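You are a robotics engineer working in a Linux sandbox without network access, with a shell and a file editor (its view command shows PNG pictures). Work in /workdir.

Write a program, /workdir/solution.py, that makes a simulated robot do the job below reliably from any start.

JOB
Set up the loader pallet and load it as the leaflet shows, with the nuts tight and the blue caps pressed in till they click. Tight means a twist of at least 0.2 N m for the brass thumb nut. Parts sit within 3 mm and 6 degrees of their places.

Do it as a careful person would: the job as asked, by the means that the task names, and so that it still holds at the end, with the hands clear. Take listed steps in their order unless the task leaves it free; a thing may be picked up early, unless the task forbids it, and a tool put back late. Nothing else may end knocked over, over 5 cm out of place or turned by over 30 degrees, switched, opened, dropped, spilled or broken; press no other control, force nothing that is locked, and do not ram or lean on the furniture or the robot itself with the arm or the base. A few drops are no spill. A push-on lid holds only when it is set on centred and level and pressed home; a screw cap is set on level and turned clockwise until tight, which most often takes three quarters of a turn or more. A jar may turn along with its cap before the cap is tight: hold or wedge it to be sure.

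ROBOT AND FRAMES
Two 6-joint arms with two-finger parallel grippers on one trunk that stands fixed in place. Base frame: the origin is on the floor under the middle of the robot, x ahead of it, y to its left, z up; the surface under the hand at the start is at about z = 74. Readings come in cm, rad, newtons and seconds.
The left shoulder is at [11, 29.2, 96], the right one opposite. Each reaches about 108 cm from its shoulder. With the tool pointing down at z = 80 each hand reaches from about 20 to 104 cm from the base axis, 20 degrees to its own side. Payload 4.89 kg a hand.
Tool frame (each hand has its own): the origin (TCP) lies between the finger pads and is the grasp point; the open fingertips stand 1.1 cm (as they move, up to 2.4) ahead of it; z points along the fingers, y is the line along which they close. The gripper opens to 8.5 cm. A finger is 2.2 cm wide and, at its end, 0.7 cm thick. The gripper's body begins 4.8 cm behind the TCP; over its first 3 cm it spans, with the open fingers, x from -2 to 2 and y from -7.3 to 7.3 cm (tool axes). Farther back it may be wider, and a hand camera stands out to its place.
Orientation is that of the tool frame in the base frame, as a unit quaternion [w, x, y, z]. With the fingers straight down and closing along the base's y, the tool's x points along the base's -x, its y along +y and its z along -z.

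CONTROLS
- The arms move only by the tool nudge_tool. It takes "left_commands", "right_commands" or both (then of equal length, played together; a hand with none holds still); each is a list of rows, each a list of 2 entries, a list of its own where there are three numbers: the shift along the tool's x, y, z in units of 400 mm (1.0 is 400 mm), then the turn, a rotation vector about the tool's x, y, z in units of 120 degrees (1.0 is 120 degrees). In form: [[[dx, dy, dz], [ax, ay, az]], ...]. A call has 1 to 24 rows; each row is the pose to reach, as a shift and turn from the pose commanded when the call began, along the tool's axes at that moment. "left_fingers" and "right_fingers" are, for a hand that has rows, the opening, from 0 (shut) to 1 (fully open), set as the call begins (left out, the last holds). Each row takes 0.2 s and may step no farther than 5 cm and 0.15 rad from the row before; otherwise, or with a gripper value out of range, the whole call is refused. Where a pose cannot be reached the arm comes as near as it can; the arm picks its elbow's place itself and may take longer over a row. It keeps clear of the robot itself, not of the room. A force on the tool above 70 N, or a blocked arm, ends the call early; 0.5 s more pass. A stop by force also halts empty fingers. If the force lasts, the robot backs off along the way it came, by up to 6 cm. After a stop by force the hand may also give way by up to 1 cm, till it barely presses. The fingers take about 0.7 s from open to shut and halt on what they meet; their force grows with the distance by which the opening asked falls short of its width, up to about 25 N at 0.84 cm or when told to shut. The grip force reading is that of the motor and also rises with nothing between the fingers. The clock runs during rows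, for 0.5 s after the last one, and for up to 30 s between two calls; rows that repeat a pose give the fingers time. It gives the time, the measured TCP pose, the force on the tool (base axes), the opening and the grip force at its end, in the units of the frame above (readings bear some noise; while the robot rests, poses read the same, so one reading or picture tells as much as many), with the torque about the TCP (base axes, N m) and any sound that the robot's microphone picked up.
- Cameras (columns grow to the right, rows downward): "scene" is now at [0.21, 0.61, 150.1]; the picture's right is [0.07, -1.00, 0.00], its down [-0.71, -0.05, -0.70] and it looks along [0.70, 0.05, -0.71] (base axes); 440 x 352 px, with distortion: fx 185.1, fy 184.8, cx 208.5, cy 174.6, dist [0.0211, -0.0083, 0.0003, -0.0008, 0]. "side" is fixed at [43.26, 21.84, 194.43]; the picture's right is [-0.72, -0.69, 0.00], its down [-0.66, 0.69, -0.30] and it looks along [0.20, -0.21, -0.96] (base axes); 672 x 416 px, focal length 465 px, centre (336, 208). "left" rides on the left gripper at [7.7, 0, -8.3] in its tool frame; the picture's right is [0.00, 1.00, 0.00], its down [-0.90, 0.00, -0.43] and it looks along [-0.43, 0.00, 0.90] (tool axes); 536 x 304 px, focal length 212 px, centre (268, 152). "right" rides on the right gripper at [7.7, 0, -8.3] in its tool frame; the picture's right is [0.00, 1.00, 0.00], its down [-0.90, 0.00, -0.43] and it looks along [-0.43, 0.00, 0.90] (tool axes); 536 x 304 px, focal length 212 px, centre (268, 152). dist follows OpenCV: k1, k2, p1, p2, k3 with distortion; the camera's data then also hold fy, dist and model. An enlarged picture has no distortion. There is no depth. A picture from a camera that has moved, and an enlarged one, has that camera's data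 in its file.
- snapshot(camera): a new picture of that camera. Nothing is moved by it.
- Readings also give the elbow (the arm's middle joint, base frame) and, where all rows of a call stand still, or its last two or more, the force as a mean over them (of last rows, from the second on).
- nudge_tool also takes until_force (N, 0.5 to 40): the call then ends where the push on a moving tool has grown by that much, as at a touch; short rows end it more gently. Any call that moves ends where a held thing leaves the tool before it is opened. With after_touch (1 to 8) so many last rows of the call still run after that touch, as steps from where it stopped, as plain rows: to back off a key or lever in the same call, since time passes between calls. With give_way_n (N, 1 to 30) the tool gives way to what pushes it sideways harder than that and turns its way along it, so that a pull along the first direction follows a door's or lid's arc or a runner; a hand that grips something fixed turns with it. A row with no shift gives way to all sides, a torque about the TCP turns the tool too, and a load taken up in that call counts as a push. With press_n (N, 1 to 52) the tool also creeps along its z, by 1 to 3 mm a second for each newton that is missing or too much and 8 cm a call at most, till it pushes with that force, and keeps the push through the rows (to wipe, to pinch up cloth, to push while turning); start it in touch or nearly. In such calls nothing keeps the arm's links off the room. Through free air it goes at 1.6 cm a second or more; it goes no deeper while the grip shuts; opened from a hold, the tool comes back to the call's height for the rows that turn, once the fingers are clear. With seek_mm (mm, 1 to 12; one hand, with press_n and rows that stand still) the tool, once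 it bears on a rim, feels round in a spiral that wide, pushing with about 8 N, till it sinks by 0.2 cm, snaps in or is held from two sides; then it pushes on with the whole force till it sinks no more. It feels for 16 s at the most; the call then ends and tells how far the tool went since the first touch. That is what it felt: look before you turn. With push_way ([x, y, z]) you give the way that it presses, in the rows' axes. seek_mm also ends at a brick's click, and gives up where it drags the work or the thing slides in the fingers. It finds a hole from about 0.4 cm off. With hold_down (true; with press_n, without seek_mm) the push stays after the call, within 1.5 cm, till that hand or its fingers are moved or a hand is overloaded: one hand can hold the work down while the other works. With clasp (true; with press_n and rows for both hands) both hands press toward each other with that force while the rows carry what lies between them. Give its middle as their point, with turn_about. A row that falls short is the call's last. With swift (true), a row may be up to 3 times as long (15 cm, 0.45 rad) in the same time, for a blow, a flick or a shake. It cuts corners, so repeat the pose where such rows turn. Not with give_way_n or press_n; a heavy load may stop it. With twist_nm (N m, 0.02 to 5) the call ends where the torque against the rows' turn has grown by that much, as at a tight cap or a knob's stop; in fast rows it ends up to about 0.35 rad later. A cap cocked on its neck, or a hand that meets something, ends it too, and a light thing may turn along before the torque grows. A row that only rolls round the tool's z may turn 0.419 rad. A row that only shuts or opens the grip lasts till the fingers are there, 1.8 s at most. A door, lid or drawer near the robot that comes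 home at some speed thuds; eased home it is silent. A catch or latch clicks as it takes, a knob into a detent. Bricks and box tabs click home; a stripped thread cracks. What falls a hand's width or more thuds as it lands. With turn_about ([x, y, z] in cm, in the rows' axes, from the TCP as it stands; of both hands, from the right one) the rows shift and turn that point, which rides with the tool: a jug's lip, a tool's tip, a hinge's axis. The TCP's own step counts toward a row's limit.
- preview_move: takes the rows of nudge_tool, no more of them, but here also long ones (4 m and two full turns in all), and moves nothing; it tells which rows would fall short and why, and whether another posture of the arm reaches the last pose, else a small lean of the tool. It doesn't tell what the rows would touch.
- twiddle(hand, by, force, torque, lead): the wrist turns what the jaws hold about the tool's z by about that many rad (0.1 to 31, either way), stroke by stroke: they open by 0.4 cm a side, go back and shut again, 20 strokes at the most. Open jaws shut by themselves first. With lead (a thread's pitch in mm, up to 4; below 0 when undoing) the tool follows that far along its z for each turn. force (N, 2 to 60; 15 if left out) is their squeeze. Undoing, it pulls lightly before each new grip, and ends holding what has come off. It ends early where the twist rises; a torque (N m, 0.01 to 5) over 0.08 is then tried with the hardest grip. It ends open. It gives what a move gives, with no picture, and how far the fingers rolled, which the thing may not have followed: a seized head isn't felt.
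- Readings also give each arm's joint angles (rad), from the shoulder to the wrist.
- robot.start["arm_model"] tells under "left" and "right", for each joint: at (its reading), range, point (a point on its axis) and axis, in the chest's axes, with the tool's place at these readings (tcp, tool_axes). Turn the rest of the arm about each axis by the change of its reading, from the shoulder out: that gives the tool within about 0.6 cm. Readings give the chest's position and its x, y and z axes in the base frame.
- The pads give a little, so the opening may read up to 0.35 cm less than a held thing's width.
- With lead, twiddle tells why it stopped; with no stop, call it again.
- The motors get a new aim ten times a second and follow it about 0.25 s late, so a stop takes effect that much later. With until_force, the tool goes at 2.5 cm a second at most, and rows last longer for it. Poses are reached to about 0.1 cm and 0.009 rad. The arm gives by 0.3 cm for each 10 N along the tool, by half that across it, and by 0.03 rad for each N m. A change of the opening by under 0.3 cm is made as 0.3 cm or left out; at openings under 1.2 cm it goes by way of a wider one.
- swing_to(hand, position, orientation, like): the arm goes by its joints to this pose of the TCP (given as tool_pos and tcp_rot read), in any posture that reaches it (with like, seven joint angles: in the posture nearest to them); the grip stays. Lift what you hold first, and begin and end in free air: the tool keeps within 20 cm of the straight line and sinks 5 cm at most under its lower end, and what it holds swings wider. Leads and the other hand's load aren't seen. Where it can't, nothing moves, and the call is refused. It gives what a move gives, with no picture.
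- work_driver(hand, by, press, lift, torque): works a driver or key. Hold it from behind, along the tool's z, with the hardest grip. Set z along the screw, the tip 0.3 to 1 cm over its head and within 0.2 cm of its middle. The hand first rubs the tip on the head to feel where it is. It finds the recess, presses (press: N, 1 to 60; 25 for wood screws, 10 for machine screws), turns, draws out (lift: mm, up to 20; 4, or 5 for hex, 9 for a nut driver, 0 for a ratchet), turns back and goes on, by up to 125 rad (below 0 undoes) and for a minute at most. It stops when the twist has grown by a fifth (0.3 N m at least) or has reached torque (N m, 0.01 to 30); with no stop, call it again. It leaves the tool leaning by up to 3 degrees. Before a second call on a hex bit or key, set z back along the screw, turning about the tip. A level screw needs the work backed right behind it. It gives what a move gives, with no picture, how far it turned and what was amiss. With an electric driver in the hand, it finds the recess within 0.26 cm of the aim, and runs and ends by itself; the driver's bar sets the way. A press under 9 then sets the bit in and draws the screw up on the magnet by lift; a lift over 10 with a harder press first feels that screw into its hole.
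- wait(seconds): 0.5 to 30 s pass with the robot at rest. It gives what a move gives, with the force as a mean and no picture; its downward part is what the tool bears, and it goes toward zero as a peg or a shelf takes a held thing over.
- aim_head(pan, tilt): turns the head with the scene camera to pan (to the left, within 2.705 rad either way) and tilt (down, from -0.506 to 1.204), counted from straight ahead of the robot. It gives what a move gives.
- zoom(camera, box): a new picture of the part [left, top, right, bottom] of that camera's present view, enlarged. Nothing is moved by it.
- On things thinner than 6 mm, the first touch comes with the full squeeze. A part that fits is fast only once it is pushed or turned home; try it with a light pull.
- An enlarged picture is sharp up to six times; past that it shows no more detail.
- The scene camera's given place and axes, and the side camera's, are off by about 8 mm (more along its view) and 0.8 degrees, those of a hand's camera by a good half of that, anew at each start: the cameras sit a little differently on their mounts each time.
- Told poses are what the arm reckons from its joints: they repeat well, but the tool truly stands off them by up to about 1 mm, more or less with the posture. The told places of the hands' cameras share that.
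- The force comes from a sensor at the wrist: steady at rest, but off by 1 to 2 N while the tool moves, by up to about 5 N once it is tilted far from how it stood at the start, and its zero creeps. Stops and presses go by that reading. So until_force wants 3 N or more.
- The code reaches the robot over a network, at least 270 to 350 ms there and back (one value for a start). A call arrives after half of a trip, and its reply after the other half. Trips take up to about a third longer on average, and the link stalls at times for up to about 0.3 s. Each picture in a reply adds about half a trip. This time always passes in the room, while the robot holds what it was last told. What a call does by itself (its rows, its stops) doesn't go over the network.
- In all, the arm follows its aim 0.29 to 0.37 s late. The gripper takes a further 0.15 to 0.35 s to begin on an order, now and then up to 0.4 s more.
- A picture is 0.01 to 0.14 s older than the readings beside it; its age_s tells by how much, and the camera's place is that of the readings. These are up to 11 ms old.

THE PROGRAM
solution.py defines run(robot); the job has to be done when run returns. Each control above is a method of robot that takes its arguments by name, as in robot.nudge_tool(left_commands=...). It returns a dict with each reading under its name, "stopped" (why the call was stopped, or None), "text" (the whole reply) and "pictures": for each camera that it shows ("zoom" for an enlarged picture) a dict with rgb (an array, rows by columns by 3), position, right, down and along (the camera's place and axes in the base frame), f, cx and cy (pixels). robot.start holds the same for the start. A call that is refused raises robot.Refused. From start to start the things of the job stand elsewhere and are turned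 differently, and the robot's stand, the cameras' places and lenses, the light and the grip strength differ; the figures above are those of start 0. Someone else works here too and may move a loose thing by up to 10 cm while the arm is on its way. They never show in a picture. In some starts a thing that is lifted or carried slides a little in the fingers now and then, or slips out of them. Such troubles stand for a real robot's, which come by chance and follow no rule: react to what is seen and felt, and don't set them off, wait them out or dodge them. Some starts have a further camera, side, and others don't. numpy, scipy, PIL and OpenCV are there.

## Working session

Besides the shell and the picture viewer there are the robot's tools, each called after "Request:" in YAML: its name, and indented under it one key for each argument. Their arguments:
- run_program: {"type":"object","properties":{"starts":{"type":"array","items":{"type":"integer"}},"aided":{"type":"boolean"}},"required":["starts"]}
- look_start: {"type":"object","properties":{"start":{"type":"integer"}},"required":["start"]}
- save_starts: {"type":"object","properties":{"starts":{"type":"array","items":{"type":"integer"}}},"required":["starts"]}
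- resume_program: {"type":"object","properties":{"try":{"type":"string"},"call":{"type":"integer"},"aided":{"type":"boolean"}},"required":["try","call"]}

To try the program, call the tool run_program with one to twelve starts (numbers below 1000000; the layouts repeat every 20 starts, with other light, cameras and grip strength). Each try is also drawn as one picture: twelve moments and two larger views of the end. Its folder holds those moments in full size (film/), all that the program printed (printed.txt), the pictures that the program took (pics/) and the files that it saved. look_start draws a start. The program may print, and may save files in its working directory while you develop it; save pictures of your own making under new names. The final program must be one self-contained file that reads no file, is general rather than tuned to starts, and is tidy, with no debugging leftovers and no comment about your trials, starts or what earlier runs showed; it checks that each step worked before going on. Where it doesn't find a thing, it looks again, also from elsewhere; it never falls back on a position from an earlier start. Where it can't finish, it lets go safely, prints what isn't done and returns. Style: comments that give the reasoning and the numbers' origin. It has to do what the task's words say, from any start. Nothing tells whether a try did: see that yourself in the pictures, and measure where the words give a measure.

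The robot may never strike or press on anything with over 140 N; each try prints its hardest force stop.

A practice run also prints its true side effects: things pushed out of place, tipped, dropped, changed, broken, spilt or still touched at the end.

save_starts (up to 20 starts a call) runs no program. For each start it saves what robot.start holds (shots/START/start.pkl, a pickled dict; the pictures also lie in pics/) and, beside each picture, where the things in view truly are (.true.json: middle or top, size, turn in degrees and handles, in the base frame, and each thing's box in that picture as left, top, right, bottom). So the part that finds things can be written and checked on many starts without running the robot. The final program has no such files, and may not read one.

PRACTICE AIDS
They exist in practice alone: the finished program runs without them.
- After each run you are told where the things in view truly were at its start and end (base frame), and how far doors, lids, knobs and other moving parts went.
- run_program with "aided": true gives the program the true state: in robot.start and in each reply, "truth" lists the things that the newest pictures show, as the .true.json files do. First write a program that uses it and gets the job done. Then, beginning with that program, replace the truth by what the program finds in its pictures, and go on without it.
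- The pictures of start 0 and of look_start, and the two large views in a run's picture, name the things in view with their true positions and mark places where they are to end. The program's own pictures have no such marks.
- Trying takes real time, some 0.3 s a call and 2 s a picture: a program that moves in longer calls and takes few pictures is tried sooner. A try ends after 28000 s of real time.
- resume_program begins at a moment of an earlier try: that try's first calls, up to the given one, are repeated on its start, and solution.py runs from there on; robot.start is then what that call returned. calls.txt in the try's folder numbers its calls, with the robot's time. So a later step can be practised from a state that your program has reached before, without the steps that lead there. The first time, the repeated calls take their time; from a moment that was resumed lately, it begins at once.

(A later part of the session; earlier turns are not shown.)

```bash
cd /workdir; cat src/b_vision.py
```

```text
# ---------------------------------------------------------------- pictures

def picture_pose(picture):
    pose = frame(picture['position'])
    axes = np.column_stack([picture['right'], picture['down'], picture['along']])
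    pose[:3, :3] = Rotation.from_matrix(axes).as_matrix()
    return pose


def sample(image, pixels, outside=0):
    """Interpolated image values; pixel (0.5, 0.5) is the middle of the first one."""
    flat = (np.clip(pixels, -9, 9999) - 0.5).astype(np.float32).reshape(-1, 2)
    padded = np.zeros((len(flat) // 1024 + 1, 1024, 2), np.float32)   # remap wants a modest 2-D map
    padded.reshape(-1, 2)[:len(flat)] = flat
    values = cv2.remap(image, padded, None, cv2.INTER_LINEAR, borderValue=(outside,) * 4)
    return values.reshape((-1,) + image.shape[2:])[:len(flat)].reshape(pixels.shape[:-1] + image.shape[2:])


def gradients(image, blur):
    smooth = cv2.GaussianBlur(image, (0, 0), blur)
    return cv2.Sobel(smooth, -1, 1, 0) / 8, cv2.Sobel(smooth, -1, 0, 1) / 8


def edge_field(image, blur, sharpness=1.0):
    """Edge direction as (cos 2a, sin 2a), fading out where the step is faint.

    The doubled angle makes dark-on-bright and bright-on-dark alike, as metal
    shows either way.  A step of about 7 % of the brightness counts half.
    """
    gx, gy = gradients(image, blur)
    xx, yy, xy = (gx * gx).mean(2), (gy * gy).mean(2), (gx * gy).mean(2)
    level = cv2.GaussianBlur(image.mean(2), (0, 0), 3 * blur)
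    faint = (0.05 * level + 2.5) / (2.5 * np.hypot(blur, sharpness))
    return np.dstack([xx - yy, 2 * xy]) / (xx + yy + faint ** 2)[..., None]


def doubled(normals):
    return np.stack([normals[..., 0] ** 2 - normals[..., 1] ** 2, 2 * normals[..., 0] * normals[..., 1]], -1)


class View:
    """A picture with its camera.  A hand camera's view follows the arm's calibration."""

    def __init__(self, picture, arm=None):
        self.image = picture['rgb'].astype(np.float32)
        self.size = np.array(self.image.shape[1::-1])
        self.focal, self.centre = picture['f'], np.array([picture['cx'], picture['cy']])
        self.arm, self.tool, self.fingers = arm, picture_pose(picture), []
        if arm:
            # The picture gives the finer axes, the arm's reading the steadier place.
            self.tool = self.tool @ invert(CAMERA_MOUNT)
            self.tool[:3, 3] = arm.pose[:3, 3]
            self.fingers = hand_boxes(arm.opening)[:6]
        self.gradients = gradients(self.image, 0.9)
        self.fields, self.hidden = {}, None

    def without(self, things):
        """The same view, with the things blotted out."""
        other = copy.copy(self)
        other.hidden = np.any([thing.mask(self, 0.12) for thing in things], 0).astype(np.float32) if things else None
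        return other

    def repainted(self, grey):
        """The same view with a grey picture in place of its own."""
        other = copy.copy(self)
        other.image = np.dstack([grey] * 3).astype(np.float32)
        other.gradients, other.fields = gradients(other.image, 0.9), {}
        return other

    @property
    def mount(self):
        return self.arm.mount if self.arm else np.eye(4)

    @property
    def camera(self):
        return self.tool @ self.mount

    @property
    def eye(self):
        return self.camera[:3, 3]

    def relative(self, pose):
        return invert(self.camera) @ pose

    def pixels(self, points):
        """Projects points that are given in the camera's frame."""
        return self.centre + self.focal * points[..., :2] / np.maximum(points[..., 2:], 0.1)

    def project(self, points):
        return self.pixels(apply(invert(self.camera), points))

    def detail(self, point):
        """Pixels to a cm at a point."""
        return self.focal / length(point - self.eye)

    def slant(self, points):
        return np.arccos(unit(self.eye - points)[..., 2])

    def shows(self, points):
        """Whether points (camera frame) lie in the picture and clear of the fingers."""
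        pixels = self.pixels(points)
        inside = np.all((pixels > 3) & (pixels < self.size - 3), -1)
        if self.hidden is not None:
            inside &= sample(self.hidden, pixels) == 0
        return inside & ~sight_blocked(self.mount[:3, 3], apply(self.mount, points), self.fingers)

    def painted(self, polygons, margin):
        """A mask of the picture: polygons (pixels), widened by so many pixels."""
        mask = np.zeros(self.image.shape[:2], np.uint8)
        polygons = [np.clip(polygon, -1e4, 1e4).astype(np.int32) for polygon in polygons]
        cv2.fillPoly(mask, polygons, 1)
        return cv2.polylines(mask, polygons, True, 1, 2 * int(margin) + 1) > 0

    def mask(self, clouds, margin):
        """The part of the picture that convex things take up, each given by points."""
        hulls = [cv2.convexHull(self.project(points).astype(np.float32))[:, 0] for points in clouds]
        return np.any([self.painted([hull], margin) for hull in hulls], 0)

    def within(self, mask, points):
        return sample(mask.astype(np.float32), self.project(points)) > 0.99

    def edges(self, shape, relative):
        points, directions = shape.edges(invert(relative)[:3, 3])
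        shown = self.shows(apply(relative, points))
        return points[shown], directions[shown], shown.mean()

    def outline(self, relative, points, directions):
        """Edge points in the picture, with their normals."""
        pixels = self.pixels(apply(relative, points))
        tangent = unit(self.pixels(apply(relative, points + 0.01 * directions)) - pixels)
        return pixels, tangent[..., ::-1] * [1, -1]

    def agreement(self, pixels, normals, blur):
        """How well the picture's edges follow an outline: 0 for chance, 1 at best."""
        blur = round(float(np.clip(blur, 0.8, 6)) * 2.5) / 2.5
        if blur not in self.fields:
            self.fields[blur] = edge_field(self.image, blur)
        return (sample(self.fields[blur], pixels) * doubled(normals)).sum(-1).mean(-1)

    def snap(self, pixels, normals, reach):
        """Distance along each normal to a near and strong edge, and a weight for it."""
        offsets = np.linspace(-reach, reach, int(3 * reach) + 3)
        line = pixels[:, None] + offsets[:, None] * normals[:, None]
        gx, gy = (sample(g, line) for g in self.gradients)
        strength = length(gx * normals[:, None, :1] + gy * normals[:, None, 1:])
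        before, middle, after = strength[:, :-2], strength[:, 1:-1], strength[:, 2:]
        merit = np.sqrt(middle) * (middle >= before) * (middle > after) * np.exp(-1.4 * (offsets[1:-1] / reach) ** 2)
        best = (np.arange(len(pixels)), merit.argmax(1))
        a, b, c = before[best], middle[best], after[best]
        fraction = np.clip(0.5 * (a - c) / np.minimum(a - 2 * b + c, -1e-6), -1, 1)
        weight = (merit[best] > 0) * b ** 2 / (b ** 2 + 5.0 ** 2)   # grain alone gives about 2
        return offsets[1:-1][best[1]] + fraction * (offsets[1] - offsets[0]), weight

    def score(self, shape, pose):
        """Agreement of a shape at a pose, and the share of its edges that is in sight."""
        relative = self.relative(pose)
        points, directions, share = self.edges(shape, relative)
        if len(points) < 12:
            return 0.0, 0.0
        blur = 0.025 * self.detail(pose[:3, 3])
        return float(self.agreement(*self.outline(relative, points, directions), blur)), share

    def ratings(self, shape, poses, step):
        """The agreement for each of many like poses, step apart."""
        relative = self.relative(poses)
        points, directions, _ = self.edges(shape, relative[len(poses) // 2])
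        if len(points) < 12:
            return np.zeros(len(poses))
        thin = slice(None, None, len(points) // 150 + 1)
        blur = 0.45 * step * self.detail(poses[len(poses) // 2][:3, 3])
        return np.concatenate([self.agreement(*self.outline(chunk, points[thin], directions[thin]), blur)
                               for chunk in np.array_split(relative, len(poses) // 2000 + 1)])

    def search(self, shape, poses, step):
        """The best of those poses, and its agreement."""
        ratings = self.ratings(shape, poses, step)
        return poses[ratings.argmax()], float(ratings.max())


def solve(misfit, x, spread, tolerance):
    """Robust Gauss-Newton steps.  misfit gives (errors, weights); spread is how far x may be from 0."""
    for _ in range(4):
        errors, weights = misfit(x)
        slopes = np.column_stack([(misfit(x + 1e-4 * e)[0] - errors) / 1e-4 for e in np.eye(len(x))])
        weighted = slopes.T * weights / (1 + (errors / tolerance) ** 2)
        x = x - np.linalg.solve(weighted @ slopes + np.diag(spread ** -2.0), weighted @ errors + x / spread ** 2)
    return x


def fit(views, shape, relatives, spread, reach, x=None):
    """Pulls a shape's edges onto the pictures' edges, from at most reach (cm) away.

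    relatives(x) gives the shape's pose in each view's camera for the unknowns x.
    """
    spread = np.array(spread, float)
    x = np.zeros(len(spread)) if x is None else x
    for share in (1, 0.7, 0.45, 0.3, 0.2):
        targets = []
        for view, relative in zip(views, relatives(x)):
            points, directions, _ = view.edges(shape, relative)
            pixels, normals = view.outline(relative, points, directions)
            within = max(2.0, share * reach * view.focal / length(relative[:3, 3]))
            offsets, weights = view.snap(pixels, normals, within)
            targets.append((view, points, pixels + offsets[:, None] * normals, normals / within, weights))

        def misfit(x):
            errors = [((view.pixels(apply(relative, points)) - pixels) * normals).sum(1)
                      for (view, points, pixels, normals, _), relative in zip(targets, relatives(x))]
            return np.concatenate(errors), np.concatenate([target[4] for target in targets])

        x = solve(misfit, x, spread, 0.3)
    return x


def varied(pose, change, pivot=(0, 0, 0)):
    """The pose shifted by change[:3] and turned about its pivot by change[3:], in the outer axes."""
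    centre = spot(pose, pivot)
    return frame(centre + change[..., :3], change[..., 3:]) @ frame(-centre) @ pose


FIXED = 1e-4   # the spread of an unknown that is not to change


def refine(views, shape, pose, spread, reach):
    """Fits a pose; spread is for x, y, z and the three turns."""
    cameras = [invert(view.camera) for view in views]
    x = fit(views, shape, lambda x: [camera @ varied(pose, x, shape.middle) for camera in cameras], spread, reach)
    return varied(pose, x, shape.middle)


def shifts(pose, half, step, yaws=(0.0,)):
    """Poses on a level grid around a pose."""
    grid = lattice(span(half, step), span(half, step), [0], [0], [0], yaws)
    return varied(pose, grid)


class Ground:
    """A square grid in the base frame's x and y, on which pictures are laid out flat."""

    def __init__(self, low, high, step):
        self.step, self.low = step, np.array(low, float)
        xs, ys = (np.arange(a, b, step) for a, b in zip(low, high))
        self.points = np.dstack(np.meshgrid(xs, ys))

    def at(self, z):
        return np.dstack([self.points, np.full(self.points.shape[:2], z)])

    def cells(self, points):
        index = np.round((points[..., :2] - self.low) / self.step).astype(int)
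        index = np.clip(index, 0, np.array(self.points.shape[1::-1]) - 1)
        return index[..., 1], index[..., 0]

    def picture(self, view, z):
        """The view as it falls on the level z, and the size of its pixels in cells."""
        pixel_size = (view.eye[2] - np.mean(z)) / view.focal / self.step
        image = view.image if pixel_size > 0.7 else cv2.GaussianBlur(view.image, (0, 0), 0.5 / pixel_size)
        return sample(image, view.project(self.at(z))), pixel_size

    def field(self, view, z, blur, usable):
        """The edge field of that picture; usable masks the view."""
        picture, pixel_size = self.picture(view, z)
        field = edge_field(picture, max(blur / self.step, 0.6 * pixel_size), pixel_size)
        return field * view.within(usable, self.at(z))[..., None]

    def match(self, field, points, normals):
        """For each cell, the agreement of a flat outline whose origin is put there."""
        half = int(np.abs(points).max() / self.step) + 2
        kernel = np.zeros((2 * half + 1, 2 * half + 1, 2), np.float32)
        index = np.round(points / self.step).astype(int) + half
        np.add.at(kernel, (index[:, 1], index[:, 0]), doubled(normals) / len(points))
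        return sum(cv2.filter2D(np.ascontiguousarray(field[..., k]), -1, kernel[..., k],
                                borderType=cv2.BORDER_CONSTANT) for k in (0, 1))

    def match_turning(self, field, points, directions, yaws):
        """The best agreement of an outline over the yaws, and that yaw, for each cell."""
        turns = spin(yaws)[:, :2, :2]
        scores = np.array([self.match(field, points @ turn.T, (directions[:, ::-1] * [1, -1]) @ turn.T)
                           for turn in turns])
        return scores.max(0), yaws[scores.argmax(0)]

    def peaks(self, scores, least, apart):
        """Cells of the local maxima above least, best first."""
        top = (scores >= ndimage.maximum_filter(scores, int(2 * apart / self.step) + 1)) & (scores > least)
        return sorted(zip(*np.nonzero(top)), key=lambda cell: -scores[cell])
```

```bash
cd /workdir; cat src/c_motion.py src/d_scene.py
```

```text
# -------------------------------------------------------------------- arms

ROLL_LIMIT = 2.9      # the last joint ends at 3.05
ROW_SHIFT, ROW_TURN, ROW_ROLL, ROWS = 4.4, 0.14, 0.4, 24   # just inside what nudge_tool takes
WOBBLE = 0.05         # how far the tool comes to rest from the commanded pose
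ACROSS = 33.0         # how far a hand may work on the other's side, where that one waits
ROOMY = 3.0           # more clearance than this counts for nothing


def box_clearance(poses, boxes, points, under):
    """For each pose, the gap between the boxes and those points that are not well under them."""
    gaps, inverses = np.full(len(poses), ROOMY), invert(poses)
    for box in boxes:
        corners = apply(poses, lattice(*np.transpose(box)))
        lowest = corners[..., 2].min(1) - under
        low, high = corners.min((0, 1)) - ROOMY, corners.max((0, 1)) + ROOMY
        low[2] = lowest.min()
        near = points[np.all((points > low) & (points < high), 1)]
        if len(near):
            distances = box_distance(apply(inverses, near), [box])
            gaps = np.minimum(gaps, np.where(near[:, 2] > lowest[:, None], distances, ROOMY).min(1))
        gaps[lowest < TABLE_Z] = -1
    return gaps


def straight(start, goal, shift=ROW_SHIFT, turn=ROW_TURN):
    """Rows from one pose to another, without the first."""
    change = np.r_[goal[:3, 3] - start[:3, 3], turn_of(goal @ invert(start))]
    count = int(max(length(change[:3]) / shift, length(change[3:]) / turn)) + 1
    return varied(start, np.outer(np.arange(1, count + 1) / count, change))


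class Arm:
    """One arm: its reach, its moves and its camera."""

    def __init__(self, robot, name):
        self.robot, self.name, self.side = robot, name, 1 if name == 'left' else -1
        self.mount = CAMERA_MOUNT
        self.held, self.hold = None, None   # the thing in the fingers and its pose in the tool frame
        self.heard = ''
        self.read(robot.start)
        self.aim, self.doubt = self.pose, WOBBLE

        model, chest = robot.start['arm_model'][name], np.array(robot.start['chest position'])
        points, axes, tcp = np.array(model['point']), np.array(model['axis']), np.array(model['tcp'])
        self.shoulder = points[0] + chest
        self.upper, self.fore = (length(np.cross(points[a] - points[b], axes[1])) for a, b in ((3, 1), (4, 3)))
        self.offset = (points[5] - points[0]) @ axes[1]
        self.link, self.hand = np.abs(axes[5:] @ (tcp - points[5]))

    def read(self, reply):
        w, x, y, z = reply[self.name + '_tcp_rot']
        self.pose = frame(reply[self.name + '_tool_pos'], Rotation.from_quat([x, y, z, w]).as_rotvec())
        self.opening = min(reply[self.name + '_width'], FULL_OPENING)
        self.force = np.array(reply[self.name + '_force'])
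        self.twist = reply[self.name + '_moment'][2]
        self.heard += str(reply.get('heard', ''))
        return reply

    @property
    def load(self):
        """The held thing where it is now."""
        return Thing(self.held.kind, self.pose @ self.hold)

    def posture(self, poses):
        """For tool poses: the reach to spare, the last joint's angle, the arm's heading and points on the wrist."""
        along = poses[..., :3, 2]
        wrist = poses[..., :3, 3] - self.hand * along
        out = wrist - self.shoulder
        radius = np.maximum(length(out[..., :2]), abs(self.offset) + 1)
        heading = np.arctan2(out[..., 1], out[..., 0]) - np.arcsin(self.offset / radius)
        across = spin(heading)[..., :3, 1]
        link = unit(np.cross(along, across))
        knee = wrist - self.link * link
        forearm_end = knee - self.offset * across
        # 0.4 cm short of straight keeps the elbow bent by 0.2 rad.
        spare = self.upper + self.fore - 0.4 - length(forearm_end - self.shoulder)
        roll = np.arctan2((np.cross(link, poses[..., :3, 0]) * along).sum(-1), -(link * poses[..., :3, 0]).sum(-1))
        return spare, roll, heading, np.stack([wrist, knee, forearm_end], -2)

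    def reaches(self, poses):
        spare, roll, _, _ = self.posture(poses)
        return (spare > 0) & (np.abs(roll) < ROLL_LIMIT) & (self.side * poses[..., 1, 3] > -ACROSS)

    def drawn_in(self, poses):
        """The poses, moved toward the shoulder where they lie out of reach."""
        poses = poses.copy()
        for _ in range(3):
            spare, _, heading, _ = self.posture(poses)
            poses[..., :3, 3] += np.minimum(spare - 0.05, 0)[..., None] * spin(heading)[..., :3, 0]
        return poses

    def clearance(self, poses, opening, points, under=0.12):
        """For each pose, the gap between the points and the gripper or the wrist."""
        boxes = hand_boxes(opening)
        gaps = np.minimum(box_clearance(poses, boxes[:6], points, under),
                          box_clearance(poses, boxes[6:], points, max(under, 1.0)) - 0.3)   # the body is known roughly
        joints = self.posture(poses)[3]
        tall = points[points[:, 2] > joints[..., 2].min() - 10]
        if len(tall):
            gaps = np.minimum(gaps, cKDTree(tall).query(joints)[0].min(-1) - 7)   # the housings' radius
        return np.minimum(gaps, joints[..., 2].min(-1) - 7 - TABLE_Z)

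    def sweep(self, start, goal):
        """Rows between two poses that turn the way round which the last joint allows."""
        yaws, leans = [], []
        for pose in (start, goal):
            axis = np.cross(UP, -pose[:3, 2])
            leans.append(unit(axis) * np.arccos(np.clip(-pose[2, 2], -1, 1)))
            _, roll, heading, _ = self.posture(pose)
            yaws.append(heading + roll + wrap(yaw_of(frame(turn=-leans[-1]) @ pose @ DOWN) - heading - roll))
        turn = np.hypot(yaws[1] - yaws[0], 1.2 * length(leans[1] - leans[0]))
        count = int(max(length(goal[:3, 3] - start[:3, 3]) / ROW_SHIFT, turn / ROW_TURN)) + 1
        position, yaw, tilt = (np.linspace(*ends, count + 1)[1:] for ends in ((start[:3, 3], goal[:3, 3]), yaws, leans))
        return frame(position, tilt) @ spin(yaw) @ DOWN

    def send(self, poses, opening=None, **options):
        """One call of nudge_tool.  Rows count from the commanded pose, so that is kept track of."""
        steps = invert(self.aim) @ np.array(poses)
        rows = np.stack([steps[:, :3, 3] / 40, turn_of(steps) / np.radians(120)], 1).tolist()
        if opening is not None:
            options[self.name + '_fingers'] = float(np.clip(opening / FULL_OPENING, 0, 1))
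        reply = self.read(self.robot.nudge_tool(**{self.name + '_commands': rows}, **options))
        self.aim = poses[-1]
        if reply['stopped'] or 'press_n' in options:
            self.aim, self.doubt = self.pose, 2 * WOBBLE
        return reply

    def follow(self, poses, opening=None):
        """Moves through free air along the poses; tells whether the tool got to the last one."""
        rows = []
        for start, goal in zip([self.aim, *poses], poses):
            rows.extend(straight(start, goal, 4.8, 0.147))
        way = length(np.diff([row[:3, 3] for row in [self.aim, *rows]], axis=0)).sum()
        for part in np.array_split(rows, (len(rows) - 1) // ROWS + 1):
            reply = self.send(part, opening)
            if reply['stopped']:
                raise Trouble(f'the {self.name} arm was stopped: {reply["stopped"]}')
        # The commanded pose is not told.  Its estimate drifts with the way gone, as
        # orientations read to 0.002 rad only, and each reading pulls it back.
        error = np.r_[self.pose[:3, 3] - self.aim[:3, 3], turn_of(self.pose @ invert(self.aim))]
        arrived = length(error[:3]) < 0.4
        self.doubt = np.hypot(self.doubt, 0.001 * way + 0.01) if arrived else 1.0
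        gain = self.doubt ** 2 / (self.doubt ** 2 + WOBBLE ** 2)
        self.aim, self.doubt = varied(self.aim, gain * error), self.doubt * np.sqrt(1 - gain)
        return arrived

    def glide(self, goal, opening=None, shift=ROW_SHIFT):
        for _ in range(3):
            if self.follow(straight(self.aim, goal, shift), opening):
                return
        raise Trouble(f'the {self.name} arm does not get to its pose')

    def feel(self, goal, force, step):
        """Goes straight up or down to the goal, or to a touch; tells whether it touched.

        A stop comes 0.3 s late, so short rows make it gentle.
        """
        height = self.aim[2, 3] - goal[2, 3]
        count = int(np.clip(abs(height) / step + 1, 1, ROWS))
        rows = raised(goal, np.linspace(height, 0, count + 1)[1:])
        return bool(self.send(self.drawn_in(rows), until_force=force)['stopped'])

    def press(self, force, rows=5, **options):
        """Presses straight down, however the tool leans."""
        return self.send([self.aim] * rows, press_n=force, push_way=(-self.aim[2, :3]).tolist(), **options)

    def rise(self, height):
        self.follow(straight(self.aim, self.drawn_in(raised(self.aim, height)), 1.2))

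    def grip(self, opening):
        """Sets the fingers; a row that stands still lasts till they are there."""
        return self.send([self.aim] * 2, opening)

    def view(self, points=None, zoom=1.0):
        """A picture from the hand's camera, enlarged by zoom or till the points just fit in."""
        picture = self.robot.start['pictures'][self.name]
        size = np.array(picture['rgb'].shape[1::-1])
        if points is not None:
            inside = apply(invert(self.pose @ self.mount), np.reshape(points, (-1, 3)))
            pixels = size / 2 + picture['f'] * inside[:, :2] / np.maximum(inside[:, 2:], 1)
            zoom = min(zoom, *(size / (np.ptp(pixels, axis=0) + 30)))
        if zoom < 1.1:
            return View(self.robot.snapshot(camera=self.name)['pictures'][self.name], self)
        half = size / zoom / 2
        middle = np.clip((pixels.min(0) + pixels.max(0)) / 2, half, size - half)
        box = np.round(np.r_[middle - half, middle + half]).astype(int).tolist()
        return View(self.robot.zoom(camera=self.name, box=box)['pictures']['zoom'], self)
# ------------------------------------------------------------------- scene

WORK_AREA = (-63, 63, -29, 37)          # the table top within reach, in the pallet's frame
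REST_HIGH = 1.4                         # the wooden rests that the plates come on
UNSEEN, BARE, WOOD, OTHER = range(4)    # what a spot of the table looks like


class Thing:
    def __init__(self, kind, pose, placed=False, quality=0.0):
        self.kind, self.shape, self.pose, self.placed = kind, SHAPES[kind], pose, placed
        self.quality = quality    # of the view that gave the pose
        self.failures, self.shifted = 0, False

    @property
    def points(self):
        return apply(self.pose, self.shape.skin)

    @property
    def middle(self):
        return spot(self.pose, self.shape.middle)

    def mask(self, view, margin=0.0):
        """The part of the picture that the thing takes up, widened by margin (cm)."""
        margin *= view.detail(self.middle)
        if self.kind != 'plate':
            return view.mask([self.points], margin)
        loops = [view.project(apply(self.pose, at_height(loop, PLATE_THICK))) for loop in PLATE_BODY.loops[:4]]
        return view.painted(loops, margin)

    def collides(self, other):
        """Whether the two would have to share room."""
        if length(self.middle - other.middle) > self.shape.radius + other.shape.radius + 4:
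            return False
        small, large = sorted((self, other), key=lambda thing: thing.shape.radius)
        if small.kind == large.kind:
            return length(small.middle - large.middle) < (2.5 if small.kind == 'plate' else 1.6 * small.shape.radius)
        inside = apply(invert(large.pose), small.points)
        if large.kind == 'plate':
            return large.shape.contains(inside).mean() > 0.2
        return np.mean((length(inside[:, :2]) < large.shape.radius) & (inside[:, 2] > large.shape.low[2] - 0.1)) > 0.4


def tints(colours):
    """Warmth (red over blue) and greenness, as logarithms: the same at any exposure."""
    r, g, b = np.moveaxis(np.log(colours + 6.0), -1, 0)
    return np.stack([r - b, g - (r + b) / 2], -1)


def find_pallet(view):
    """The dark plate with the ring on its right, anywhere that both arms can work; or None."""
    ground, z = Ground((25, -60), (125, 60), 0.4), TABLE_Z + PALLET_THICK
    slab = SHAPES['pallet'].solids[0]
    field = ground.field(view, z, 0.5, np.ones(view.image.shape[:2], np.float32))
    scores, yaws = ground.match_turning(field, slab.rim, slab.rim_directions, span(0.72, 0.04) - np.pi / 2)
    for cell in ground.peaks(scores, 0.45, 2):
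        pose = frame((*ground.points[cell], z), yaws[cell] * UP)
        inner, outer = (np.median(sample(view.image, view.project(apply(pose, at_height(slab.rim * k, 0)))))
                        for k in (0.7, 1.25))
        if inner < 0.7 * outer:    # the leaflet has much the same outline, but is white
            return refine([view], SHAPES['pallet'], pose, [1, 1, FIXED, FIXED, FIXED, 0.05], 0.8)
    return None


def locate(kind, views, guess, half, step, turn):
    """The leaflet or the bin, by its silhouette, within half (cm) and turn (rad) of a guess."""
    def silhouette(view):
        if kind == 'leaflet':   # without its printed lines
            return view.repainted(ndimage.grey_closing(view.image.min(2), 7))
        tint = tints(view.image) - np.median(tints(view.image), (0, 1))
        return view.repainted(200.0 * ndimage.binary_closing(np.all(tint > (0.6, 0.1), -1), iterations=3))

    shape, poses = SHAPES[kind], shifts(guess, half, step, span(turn, step / 20))
    shares = [view.score(shape, guess)[1] for view in views]
    views = [(silhouette(view), share) for view, share in zip(views, shares) if share > 0.1]
    if not views:
        return guess
    best = poses[sum(share * view.ratings(shape, poses, step) for view, share in views).argmax()]
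    return refine([view for view, _ in views], shape, best, [1, 1, FIXED, FIXED, FIXED, 0.05], step)


def find_furniture(view, pallet):
    """The leaflet stands behind the pallet, and the yellow bin to the left of that."""
    return [Thing(kind, locate(kind, [view], pallet @ frame((x, y, -PALLET_THICK)), 20, 1.0, 0.25), True)
            for kind, x, y in (('leaflet', 0, 22), ('bin', -45, 28))]


def calibrate(arm, views, guess):
    """Finds how the arm's camera sits, and the pallet with it, from views all round the pallet.

    The camera's error turns with the hand while the pallet stays, which tells them apart.
    Gives the pallet's pose and how well the views agree with it.
    """
    shape = SHAPES['pallet']

    def ratings(view, poses):
        return view.ratings(SHAPES['outline'], poses, 0.3) + view.ratings(SHAPES['fittings'], poses, 0.3)

    def relatives(x):
        return [invert(view.tool @ varied(CAMERA_MOUNT, x[:6])) @ varied(pallet, x[6:]) for view in views]

    # The view that shows most of the pallet fixes its yaw.
    arm.mount = CAMERA_MOUNT
    widest = max(views, key=lambda view: view.score(SHAPES['outline'], guess)[1])
    tried = np.concatenate([shifts(raised(guess, z), 4.2, 0.3, span(0.09, 0.015)) for z in (-0.8, 0, 0.8)])
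    pallet = refine([widest], shape, tried[ratings(widest, tried).argmax()], [1, 1, 1, FIXED, FIXED, 0.03], 0.5)
    pallet[2, 3] = guess[2, 3]

    # The errors are wider than the edges are apart, so a coarse vote comes next: each view rates
    # the shifts of the pallet, and a shift of the camera is such a shift, turned with the hand.
    half, step = np.array([3.6, 3.6, 2.4]), np.array([0.3, 0.3, 0.4])
    axes = [span(*pair) for pair in zip(half, step)]
    choices = lattice(*[span(1.5, 0.25)] * 2, span(2, 0.4), *[span(2.1, 0.3)] * 2)
    votes = -0.05 * (choices[:, :3] ** 2).sum(1)
    for view in views:
        rated = ratings(view, frame(lattice(*axes)) @ pallet).reshape([len(axis) for axis in axes])
        apparent = at_height(choices[:, 3:], 0) - choices[:, :3] @ view.tool[:3, :3].T
        votes += ndimage.map_coordinates(rated, ((apparent + half) / step).T, order=1)
    x = np.insert(choices[votes.argmax()], [3, 3, 3, 5, 5, 5, 5], 0)
    for reach in (0.6, 0.3, 0.3, 0.15):
        x = fit(views, shape, relatives, [0.6, 0.6, 0.8, 0.01, 0.01, 0.01, 3, 3, 0.1, FIXED, FIXED, 0.05], reach, x)
    arm.mount, pallet = varied(CAMERA_MOUNT, x[:6]), varied(pallet, x[6:])
    return pallet, np.mean([view.score(shape, pallet)[0] for view in views])


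class Bench:
    """What is known to stand on the table."""

    def __init__(self, pallet, furniture):
        self.pallet, self.furniture, self.things = Thing('pallet', pallet, True), furniture, []
        corners = apply(pallet, at_height(rectangle(*WORK_AREA), 0))[:, :2]
        self.ground = Ground(corners.min(0), corners.max(0), 0.4)
        self.surface = np.full(self.ground.points.shape[:2], UNSEEN)

    def at(self, x, y, z):
        return spot(self.pallet.pose, (x, y, z))

    def over_pallet(self, points, margin=0.0):
        inside = (points[..., :2] - self.pallet.pose[:2, 3]) @ self.pallet.pose[:2, :2]
        return np.all((inside > self.pallet.shape.low[:2] - margin) & (inside < self.pallet.shape.high[:2] + margin), -1)

    def level(self, points):
        """The height that a part stands on at these places."""
        return TABLE_Z + PALLET_THICK * self.over_pallet(points)

    def loose(self, kind=None):
        return [thing for thing in self.things if not thing.placed and kind in (None, thing.kind)]

    def obstacles(self, without=()):
        things = [thing for thing in [self.pallet, *self.furniture, *self.things] if thing not in without]
        wood = self.ground.at(TABLE_Z + REST_HIGH)[self.surface == WOOD]
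        return np.vstack([wood] + [thing.points for thing in things])

    def ceiling(self):
        """A height that clears every part, also a hub or blank that has not been seen yet."""
        return max([TABLE_Z + 7.3] + [thing.points[:, 2].max() for thing in self.things]) + 1.7
```

```bash
cd /workdir; cat src/e_finding.py src/f_planning.py
```

```text
# ----------------------------------------------------------- finding parts

# The circles (height, radius) by which an upright round part is first noticed.
CIRCLES = {'hub': [(3.4, 3.3), (7.25, 1.6), (7.25, 1.05)],
           'cap': [(1.5, 1.48), (2.9, 0.69)],
           'nut': [(1.5, 1.36), (1.5, 0.46)],
           'spacer': [(1.5, 1.0), (1.5, 0.47)]}
# Bounds on warmth, greenness and brightness, as logarithms against the table's.
# Brass that glares is nearly white, so there the size has to decide.
COLOURS = {'hub': [(-0.2, 0.35), (-0.1, 0.1), (-0.25, 9)],
           'blank': [(-0.1, 0.4), (-0.1, 0.1), (-9, -0.25)],
           'cap': [(-9, -0.35), (-9, 9), (-9, 9)],
           'nut': [(0.0, 9), (-0.01, 9), (-9, 9)],
           'spacer': [(-0.2, 0.32), (-0.08, 0.08), (-0.5, 9)],
           'marker': [(0.55, 9), (0.1, 9), (-9, 9)],
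           'plate': [(-0.2, 0.5), (-0.1, 0.1), (-0.3, 9)]}
# The least agreement of a part's edges; chance matches stay some 0.1 below.
SURE = {'hub': 0.5, 'blank': 0.5, 'cap': 0.45, 'nut': 0.65, 'spacer': 0.58, 'marker': 0.45, 'plate': 0.68}
LEVEL = [0.5, 0.5, FIXED, FIXED, FIXED, 0.15]    # spreads of a part that stands upright
FREE = [0.7, 0.7, 0.7, 0.12, 0.12, 0.12]         # and of one that may lie anyhow


def settle(views, kind, pose, reach=0.4):
    """Fits a part that stands on the table or the pallet.  The plates may lie askew."""
    return refine(views, SHAPES[kind], pose, FREE if kind == 'plate' else LEVEL, reach)


class Survey:
    """One hand-camera view, laid out on the table, and what it tells about the bench."""

    STEEPEST = 0.85   # beyond this slant the parts hide one another too much

    def __init__(self, view, bench):
        self.view, self.bench = view, bench
        blocking = [apply(view.tool, lattice(*box.T)) for box in view.fingers]
        blocking += [thing.points for thing in bench.furniture]
        self.usable = ~view.mask(blocking, view.focal / 50)
        if view.arm.held:
            self.usable &= ~view.arm.load.mask(view, 0.4)
        self.pixel = (view.eye[2] - TABLE_Z) / view.focal
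        cells = bench.ground.at(TABLE_Z)
        self.cells = view.within(self.usable, cells) & (view.slant(cells) < self.STEEPEST)
        bare = cells[self.cells & ~bench.over_pallet(cells, 2) & view.within(self.uncovered(), cells)]
        # Each picture has its own exposure and cast, so colours count against the table's.
        self.table = np.median(sample(view.image, view.project(bare)), 0) if len(bare) > 60 else None

    def uncovered(self, without=(), margin=0.0, kinds=SHAPES):
        """The usable part of the picture that no known thing takes up."""
        things = [thing for thing in self.bench.things if thing not in without and thing.kind in kinds]
        fittings = [apply(self.bench.pallet.pose @ solid.pose, solid.skin()) for solid in PALLET_FITTINGS]
        return self.usable & ~np.any([self.view.mask(fittings, 0)] + [t.mask(self.view, margin) for t in things], 0)

    def ground(self, step):
        seen = self.bench.ground.points[self.cells]
        return Ground(seen.min(0) - 2, seen.max(0) + 2, step)

    def contrast(self, colours):
        """Warmth, greenness and brightness against the table's."""
        brightness = np.log((colours.mean(-1, keepdims=True) + 6) / (self.table.mean() + 6))
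        return np.concatenate([tints(colours) - tints(self.table), brightness], -1)

    def has_colour(self, kind, colours):
        low, high = np.transpose(COLOURS[kind])
        return np.all((colours > low) & (colours < high), -1)

    def looks_like(self, kind, pose):
        shape = SHAPES[kind]
        points = apply(pose, shape.skin[shape.skin[:, 2] > 0.45 * np.percentile(shape.skin[:, 2], 80)])
        colours = sample(self.view.image, self.view.project(points[self.view.within(self.usable, points)]))
        return len(colours) > 5 and self.has_colour(kind, np.median(self.contrast(colours), 0))

    def plates(self):
        ground, z = self.ground(0.3), TABLE_Z + REST_HIGH
        field = ground.field(self.view, z + PLATE_THICK, 0.4, self.usable)
        scores, yaws = ground.match_turning(field, PLATE_BODY.rim, PLATE_BODY.rim_directions, np.arange(0, np.pi, 0.06))
        for cell in ground.peaks(scores, 0.33, 5)[:3]:
            flat = frame((*ground.points[cell], z), yaws[cell] * UP)
            tilts = [flat @ frame(turn=(0, tilt, 0)) for tilt in (0, -0.13, 0.13)]
            fits = [settle([self.view], 'plate', pose, 1.3) for pose in tilts]
            yield 'plate', max(fits, key=lambda pose: self.view.score(SHAPES['plate'], pose))

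    def round_parts(self):
        ground = self.ground(float(np.clip(self.pixel, 0.08, 0.15)))
        level = self.bench.level(ground.points)
        fields = {z: ground.field(self.view, level + z, 0.1, self.usable) for z in (1.5, 2.9, 3.4, 7.25)}
        for kind, circles in CIRCLES.items():
            each = np.array([ground.match(fields[z], ring_of(r, 48), ring_of(1, 48)) for z, r in circles])
            for cell in ground.peaks(each.mean(0) * (each.min(0) > 0.25), 0.55, 1.0)[:12]:
                pose = frame((*ground.points[cell], level[cell]))
                yield 'blank' if kind == 'hub' and self.looks_like('blank', pose) else kind, pose

    def markers(self):
        """The marker shows no full circle, so it is sought round each yellow patch."""
        ground, shape = self.ground(0.3), SHAPES['marker']
        yellow = self.has_colour('marker', self.contrast(ground.picture(self.view, TABLE_Z + 3)[0]))
        yellow &= self.view.within(self.uncovered(margin=0.2, kinds=['nut']), ground.at(TABLE_Z + 3))
        labels, count = ndimage.label(yellow)
        for points in (ground.points[labels == n + 1] for n in range(count)):
            if 3 < len(points) * ground.step ** 2 < 45:
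                middle = points.mean(0)
                pose = frame((*middle, self.bench.level(middle)))
                tries = [self.view.search(shape, shifts(pose @ spin(yaw), 1.2, 0.2), 0.25) for yaw in np.arange(0, np.pi, 0.2)]
                yield 'marker', max(tries, key=lambda found: found[1])[0]

    def quality(self, thing, share):
        return self.view.detail(thing.middle) * np.cos(self.view.slant(thing.middle)) ** 2 * share ** 2

    def in_plain_sight(self, thing, without=()):
        """Whether most of the thing lies in the picture, with nothing known in front of it."""
        taller = thing.points[:, 2].max() - 0.3
        lower = [other for other in self.bench.things if other.points[:, 2].max() < taller]
        clear = self.view.within(self.uncovered([thing, *without, *lower]), thing.points)
        return clear.mean() > 0.7 and self.view.slant(thing.middle) < self.STEEPEST

    def enter(self, kind, pose):
        """Checks a candidate and enters it on the bench; gives the thing that it is, or None."""
        view, things = self.view, self.bench.things
        thing = Thing(kind, pose)
        rivals = [other for other in things if other.collides(thing)]
        if any(other.placed for other in rivals) or not self.looks_like(kind, pose):
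            return None
        if kind != 'plate' and not self.in_plain_sight(thing, [other for other in rivals if other.shape.radius < 1.5 * thing.shape.radius]):
            return None
        thing.pose = settle([view], kind, pose)
        score, share = view.score(thing.shape, thing.pose)
        thing.quality = self.quality(thing, share)
        if score < SURE[kind] or share < 0.6:
            return None
        for other in rivals:
            better = score > view.score(other.shape, other.pose)[0] + 0.1
            if other.kind == kind:
                moved = better and cKDTree(other.points).query(thing.points)[0].max() > 0.8
                if moved or thing.quality > other.quality:
                    other.pose, other.quality = thing.pose, thing.quality
                return other
            if not better:
                return None
        things[:] = [other for other in things if other not in rivals] + [thing]
        return thing

    def update(self):
        """Brings the bench up to date; gives the loose things that this view confirms."""
        if self.table is None:
            return []
        seen = [self.enter(*found) for finder in (self.plates, self.round_parts, self.markers) for found in finder()]
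        for thing in self.bench.loose():
            if thing not in seen and self.in_plain_sight(thing):
                pose = settle([self.view], thing.kind, thing.pose)
                if self.view.score(thing.shape, pose)[0] < 0.7 * SURE[thing.kind] or not self.looks_like(thing.kind, pose):
                    self.bench.things.remove(thing)
        self.map_surface()
        return [thing for thing in seen if thing]

    def map_surface(self):
        ground, z = self.bench.ground, TABLE_Z + REST_HIGH / 2
        warmth, green, brightness = np.moveaxis(self.contrast(ground.picture(self.view, z)[0]), -1, 0)
        # Shadows are soft and keep the table's tint; a part's edge is a step.
        step = ndimage.morphological_gradient(brightness, 3)
        bare = (np.abs(warmth) < 0.13) & (np.abs(brightness) < 0.6) & (step < 0.2)
        wood = (warmth > 0.35) & (green < 0.12)
        cells = ndimage.binary_erosion(self.view.within(self.uncovered(margin=0.2), ground.at(z)), np.ones((3, 3)))
        cells &= (self.view.slant(ground.at(z)) < 0.65) & ~self.bench.over_pallet(ground.points, 0.8)
        self.bench.surface[cells] = np.select([bare, wood], [BARE, WOOD], OTHER)[cells]
# ---------------------------------------------------------------- planning

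# The width between the pads, and how low the fingertips go over the part's underside.
GRIPS = {'spacer': (2.0, 0.3), 'nut': (2.7, 0.45), 'cap': (1.4, 1.55), 'hub': (3.2, 4.5), 'blank': (3.3, 4.6),
         'marker': (0.4, 3.4), 'plate': (1.2, 0.85)}
# A leaning tool reaches farther and gets by the leaflet; upright is best.
TILTS = np.radians([0, 11, -11, 22, -22, 34, -34, 45, -45])
STEEPEST_AT_SITE = {'nut': 0.15, 'cap': 0.4, 'plate': 0.4}
FIRST_STROKE = 3.2    # the turn that a nut gets on its stud before it is let go
LEAST_GAP = 0.2


class Site:
    """A place on the pallet.  The part slides in by depth; the mark is what to aim by."""

    def __init__(self, kind, pose, depth, mark):
        self.kind, self.pose, self.depth, self.mark = kind, pose, depth, mark
        self.thing, self.failures = None, 0


def lay_out(pallet):
    """All sites, in the leaflet's order."""
    def at(x, y, z=0.0):
        return pallet @ frame((x, y, z))

    top = SPACER_HIGH + PLATE_THICK
    rows = {y: Thing('plate', at(0, y, SPACER_HIGH)) for y in (ROW_Y, -ROW_Y)}
    return ([Site('spacer', at(x, y), STUD_HIGH, Thing('stud', at(x, y))) for x, y in STUDS]
            + [Site('plate', row.pose, STUD_HIGH - SPACER_HIGH, Thing('spaced pallet', pallet)) for row in rows.values()]
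            + [Site('nut', at(x, y, top), STUD_HIGH - top, Thing('stud tip', at(x, y))) for x, y in STUDS]
            + [Site('hub', at(x, ROW_Y), top, rows[ROW_Y]) for x in POCKETS_X]
            + [Site('cap', at(x, ROW_Y, HUB_HIGH - CAP_PLUG), CAP_PLUG, Thing('hub', at(x, ROW_Y))) for x in POCKETS_X]
            + [Site('blank', at(x, -ROW_Y), top, rows[-ROW_Y]) for x in POCKETS_X]
            + [Site('marker', at(RING_X, 0), RING_HIGH, Thing('socket', at(RING_X, 0)))])


def ideal_hold(kind, tilt):
    """The part's pose in the tool frame.  The pads' lowest corner keeps its height at any tilt."""
    width, floor = GRIPS[kind]
    tip = (0.7 * np.sin(tilt), 0, floor + PAD_HALF * abs(np.sin(tilt)))
    tool = frame(tip) @ lean(tilt) @ frame((0, 0, -fingertip(width)))
    if kind == 'plate':
        # By a post, closing toward the plate's middle: its weight can't twist it in the pads then.
        tool = frame((*POST, 0)) @ spin(np.arctan2(POST[1], POST[0]) + np.pi / 2) @ tool
    return invert(tool)


def symmetries(kind):
    return spin(np.arange(0, 2 * np.pi - 0.01, np.pi if kind in ('plate', 'marker') else np.pi / 12))


class Stance:
    """How a hand takes a part or puts it down: the part's pose as it is held, and the fingers' opening."""

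    def __init__(self, cost=np.inf, arm=None, pose=None, hold=None, opening=None, target=None):
        self.cost, self.arm, self.pose, self.hold, self.opening, self.target = cost, arm, pose, hold, opening, target

    def __bool__(self):
        return bool(np.isfinite(self.cost))

    @property
    def tool(self):
        return self.pose @ invert(self.hold)


def cheapest(stances):
    return min(stances, key=lambda stance: stance.cost, default=Stance())


class Planner:
    def __init__(self, bench, arms):
        self.bench, self.arms = bench, arms

    def hemmed_in(self, thing, without, start):
        """Whether loose things are in the way of a part that moves straight up or down."""
        others = [other.points for other in self.bench.loose() if other not in without]
        column = np.vstack([thing.points + height * UP for height in np.arange(start, 7, 0.6)])
        return bool(others) and cKDTree(np.vstack(others)).query(column, distance_upper_bound=0.33)[0].min() < 1

    def stance(self, arm, hold, target, without=()):
        """The best way for a hand with this hold to be at a thing or a site."""
        kind, at_site = target.kind, isinstance(target, Site)
        width, without = GRIPS[kind][0], [target, *without]
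        poses = target.pose @ symmetries(kind)
        tools = poses @ invert(hold)
        spare, rolls, _, _ = arm.posture(tools)
        usable = arm.reaches(tools) & arm.reaches(raised(tools, target.depth + 1 if at_site else 2))
        usable &= -tools[:, 2, 2] > np.cos(STEEPEST_AT_SITE.get(kind, 0.9) if at_site else 1.1)
        if not usable.any() or self.hemmed_in(Thing(kind, target.pose), without, 0 if at_site else 0.9):
            return Stance()
        points = self.bench.obstacles(without)
        points = points[length(points[:, :2] - target.pose[:2, 3]) < 40]
        closed = np.minimum(*(arm.clearance(raised(tools[usable], h), width, points) for h in (0, 3)))
        # The camera should see the place, and the wrist shouldn't turn for nothing.
        eyes = (raised(tools[usable], 7) @ CAMERA_MOUNT)[:, None, :3, 3]
        aim = spot(target.pose, (0, 0, SHAPES[kind].high[2] + (target.depth if at_site else 0)))
        sight = cKDTree(points).query(aim + np.linspace(0.15, 1, 15)[:, None] * (eyes - aim))[0].min(1)
        costs = 0.6 * np.maximum(1.5 - sight, 0) + 0.03 * np.abs(rolls - arm.posture(arm.aim)[1])[usable]
        costs += 0.1 * np.maximum(1 - spare[usable], 0) + 0.01 * max(0, -arm.side * target.pose[1, 3])
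        costs += 0.3 * target.failures
        stances = []
        for play in (0.9, 0.5):
            opening = max(width + 2 * play, 1.6)
            gaps = np.minimum(closed, arm.clearance(tools[usable], opening, points))
            if at_site and kind == 'nut':
                # The hand spins all the way round there, clockwise, which lowers the last joint's angle.
                gaps = np.where(rolls[usable] > FIRST_STROKE - ROLL_LIMIT + 0.1, gaps.min(), -1)
            total = np.where(gaps > LEAST_GAP, costs + 2 * np.maximum(0.9 - gaps, 0) + (0.9 - play), np.inf)
            stances.append(Stance(total.min(), arm, poses[usable][total.argmin()], hold, opening, target))
        return cheapest(stances)

    def stances(self, targets, tilt, without=()):
        """For a tilt, all the ways in which a hand can be at one of the targets, best first."""
        found = []
        for target, arm in itertools.product(targets, self.arms):
            found.append(self.stance(arm, ideal_hold(target.kind, tilt), target, without))
            found[-1].cost += abs(tilt)
        return sorted(filter(None, found), key=lambda stance: stance.cost)

    def first(self, targets, without=()):
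        """A way to be at one of the targets with the least tilt."""
        return next((found[0] for found in (self.stances(targets, tilt, without) for tilt in TILTS) if found), Stance())

    def direct(self, things, sites):
        """The best pair of stances by which one hand brings one of the things to one of the sites."""
        best, best_cost = None, np.inf
        for tilt in TILTS:
            if best_cost < 2 * abs(tilt) + 0.2 or abs(tilt) > STEEPEST_AT_SITE.get(sites[0].kind, 1):
                break
            for take in self.stances(things, tilt):
                if take.cost + abs(tilt) < best_cost:
                    put = cheapest(self.stance(take.arm, take.hold, site, [take.target]) for site in sites)
                    cost = take.cost + put.cost + abs(tilt)
                    if cost < best_cost:
                        best, best_cost = (take, put), cost
        return best

    def free_spot(self, thing, stances, near):
        """Where to set a thing down so that the hands of all these stances can get at it; or None.

        Small parts want bare table.  A plate may also lie on the pallet or a rest, as at the start.
        """
        bench, ground, kind = self.bench, self.bench.ground, thing.kind
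        on_pallet = bench.over_pallet(ground.points, 1.6)
        surface = ndimage.median_filter(bench.surface, 3)
        taken = (surface != BARE) | on_pallet
        heights = np.select([bench.over_pallet(ground.points), surface == WOOD], [PALLET_THICK, REST_HIGH], 0)
        if kind == 'plate':
            taken &= ~on_pallet & ~ndimage.binary_dilation(surface == WOOD, iterations=4)
        # The thing's old place counts as taken, as something may lie beneath it.
        fittings = bench.pallet.points[bench.pallet.points[:, 2] > bench.pallet.pose[2, 3] + 0.3]
        taken[ground.cells(np.vstack([fittings] + [t.points for t in [thing, *bench.things, *bench.furniture]]))] = True
        room = ndimage.distance_transform_edt(np.pad(~taken, 1))[1:-1, 1:-1] * ground.step

        places = at_height(ground.points[::3, ::3][room[::3, ::3] > 3], TABLE_Z)
        yaws = np.arange(0, np.pi - 0.01, np.pi / 18) if kind in ('plate', 'marker') else [0.0]
        poses = (frame(places)[:, None] @ spin(np.array(yaws))).reshape(-1, 4, 4)
        outline = PLATE_BODY.loops[0] if kind == 'plate' else ring_of(thing.shape.radius, 8)
        cells = ground.cells(apply(poses, at_height(along_loop(outline, 1.5)[0], 0)))
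        gaps, levels = room[cells].min(1), heights[cells].max(1)
        poses[:, 2, 3] += levels
        merits = np.minimum(gaps, 5) - 0.04 * length(poses[:, :2, 3] - near[:2]) - 2 * heights[cells].std(1)
        for index in np.argsort(-merits)[gaps[np.argsort(-merits)] > 1.0][:1500]:
            spot_thing = Thing(kind, poses[index])
            if all(self.stance(s.arm, s.hold, spot_thing, [thing]).cost < 1.5 for s in stances):
                return spot_thing
        return None

    def culprit(self, targets):
        """A way to take the loose thing that is most in the way of one of the targets."""
        for target in targets:
            others = [other for other in self.bench.loose() if other is not target]
            if self.first([target], others):
                tree = cKDTree(Thing(target.kind, target.pose).points)
                for other in sorted(others, key=lambda other: tree.query(other.points)[0].min())[:3]:
                    take = self.first([other])
                    if take:
                        return take
        return Stance()
```

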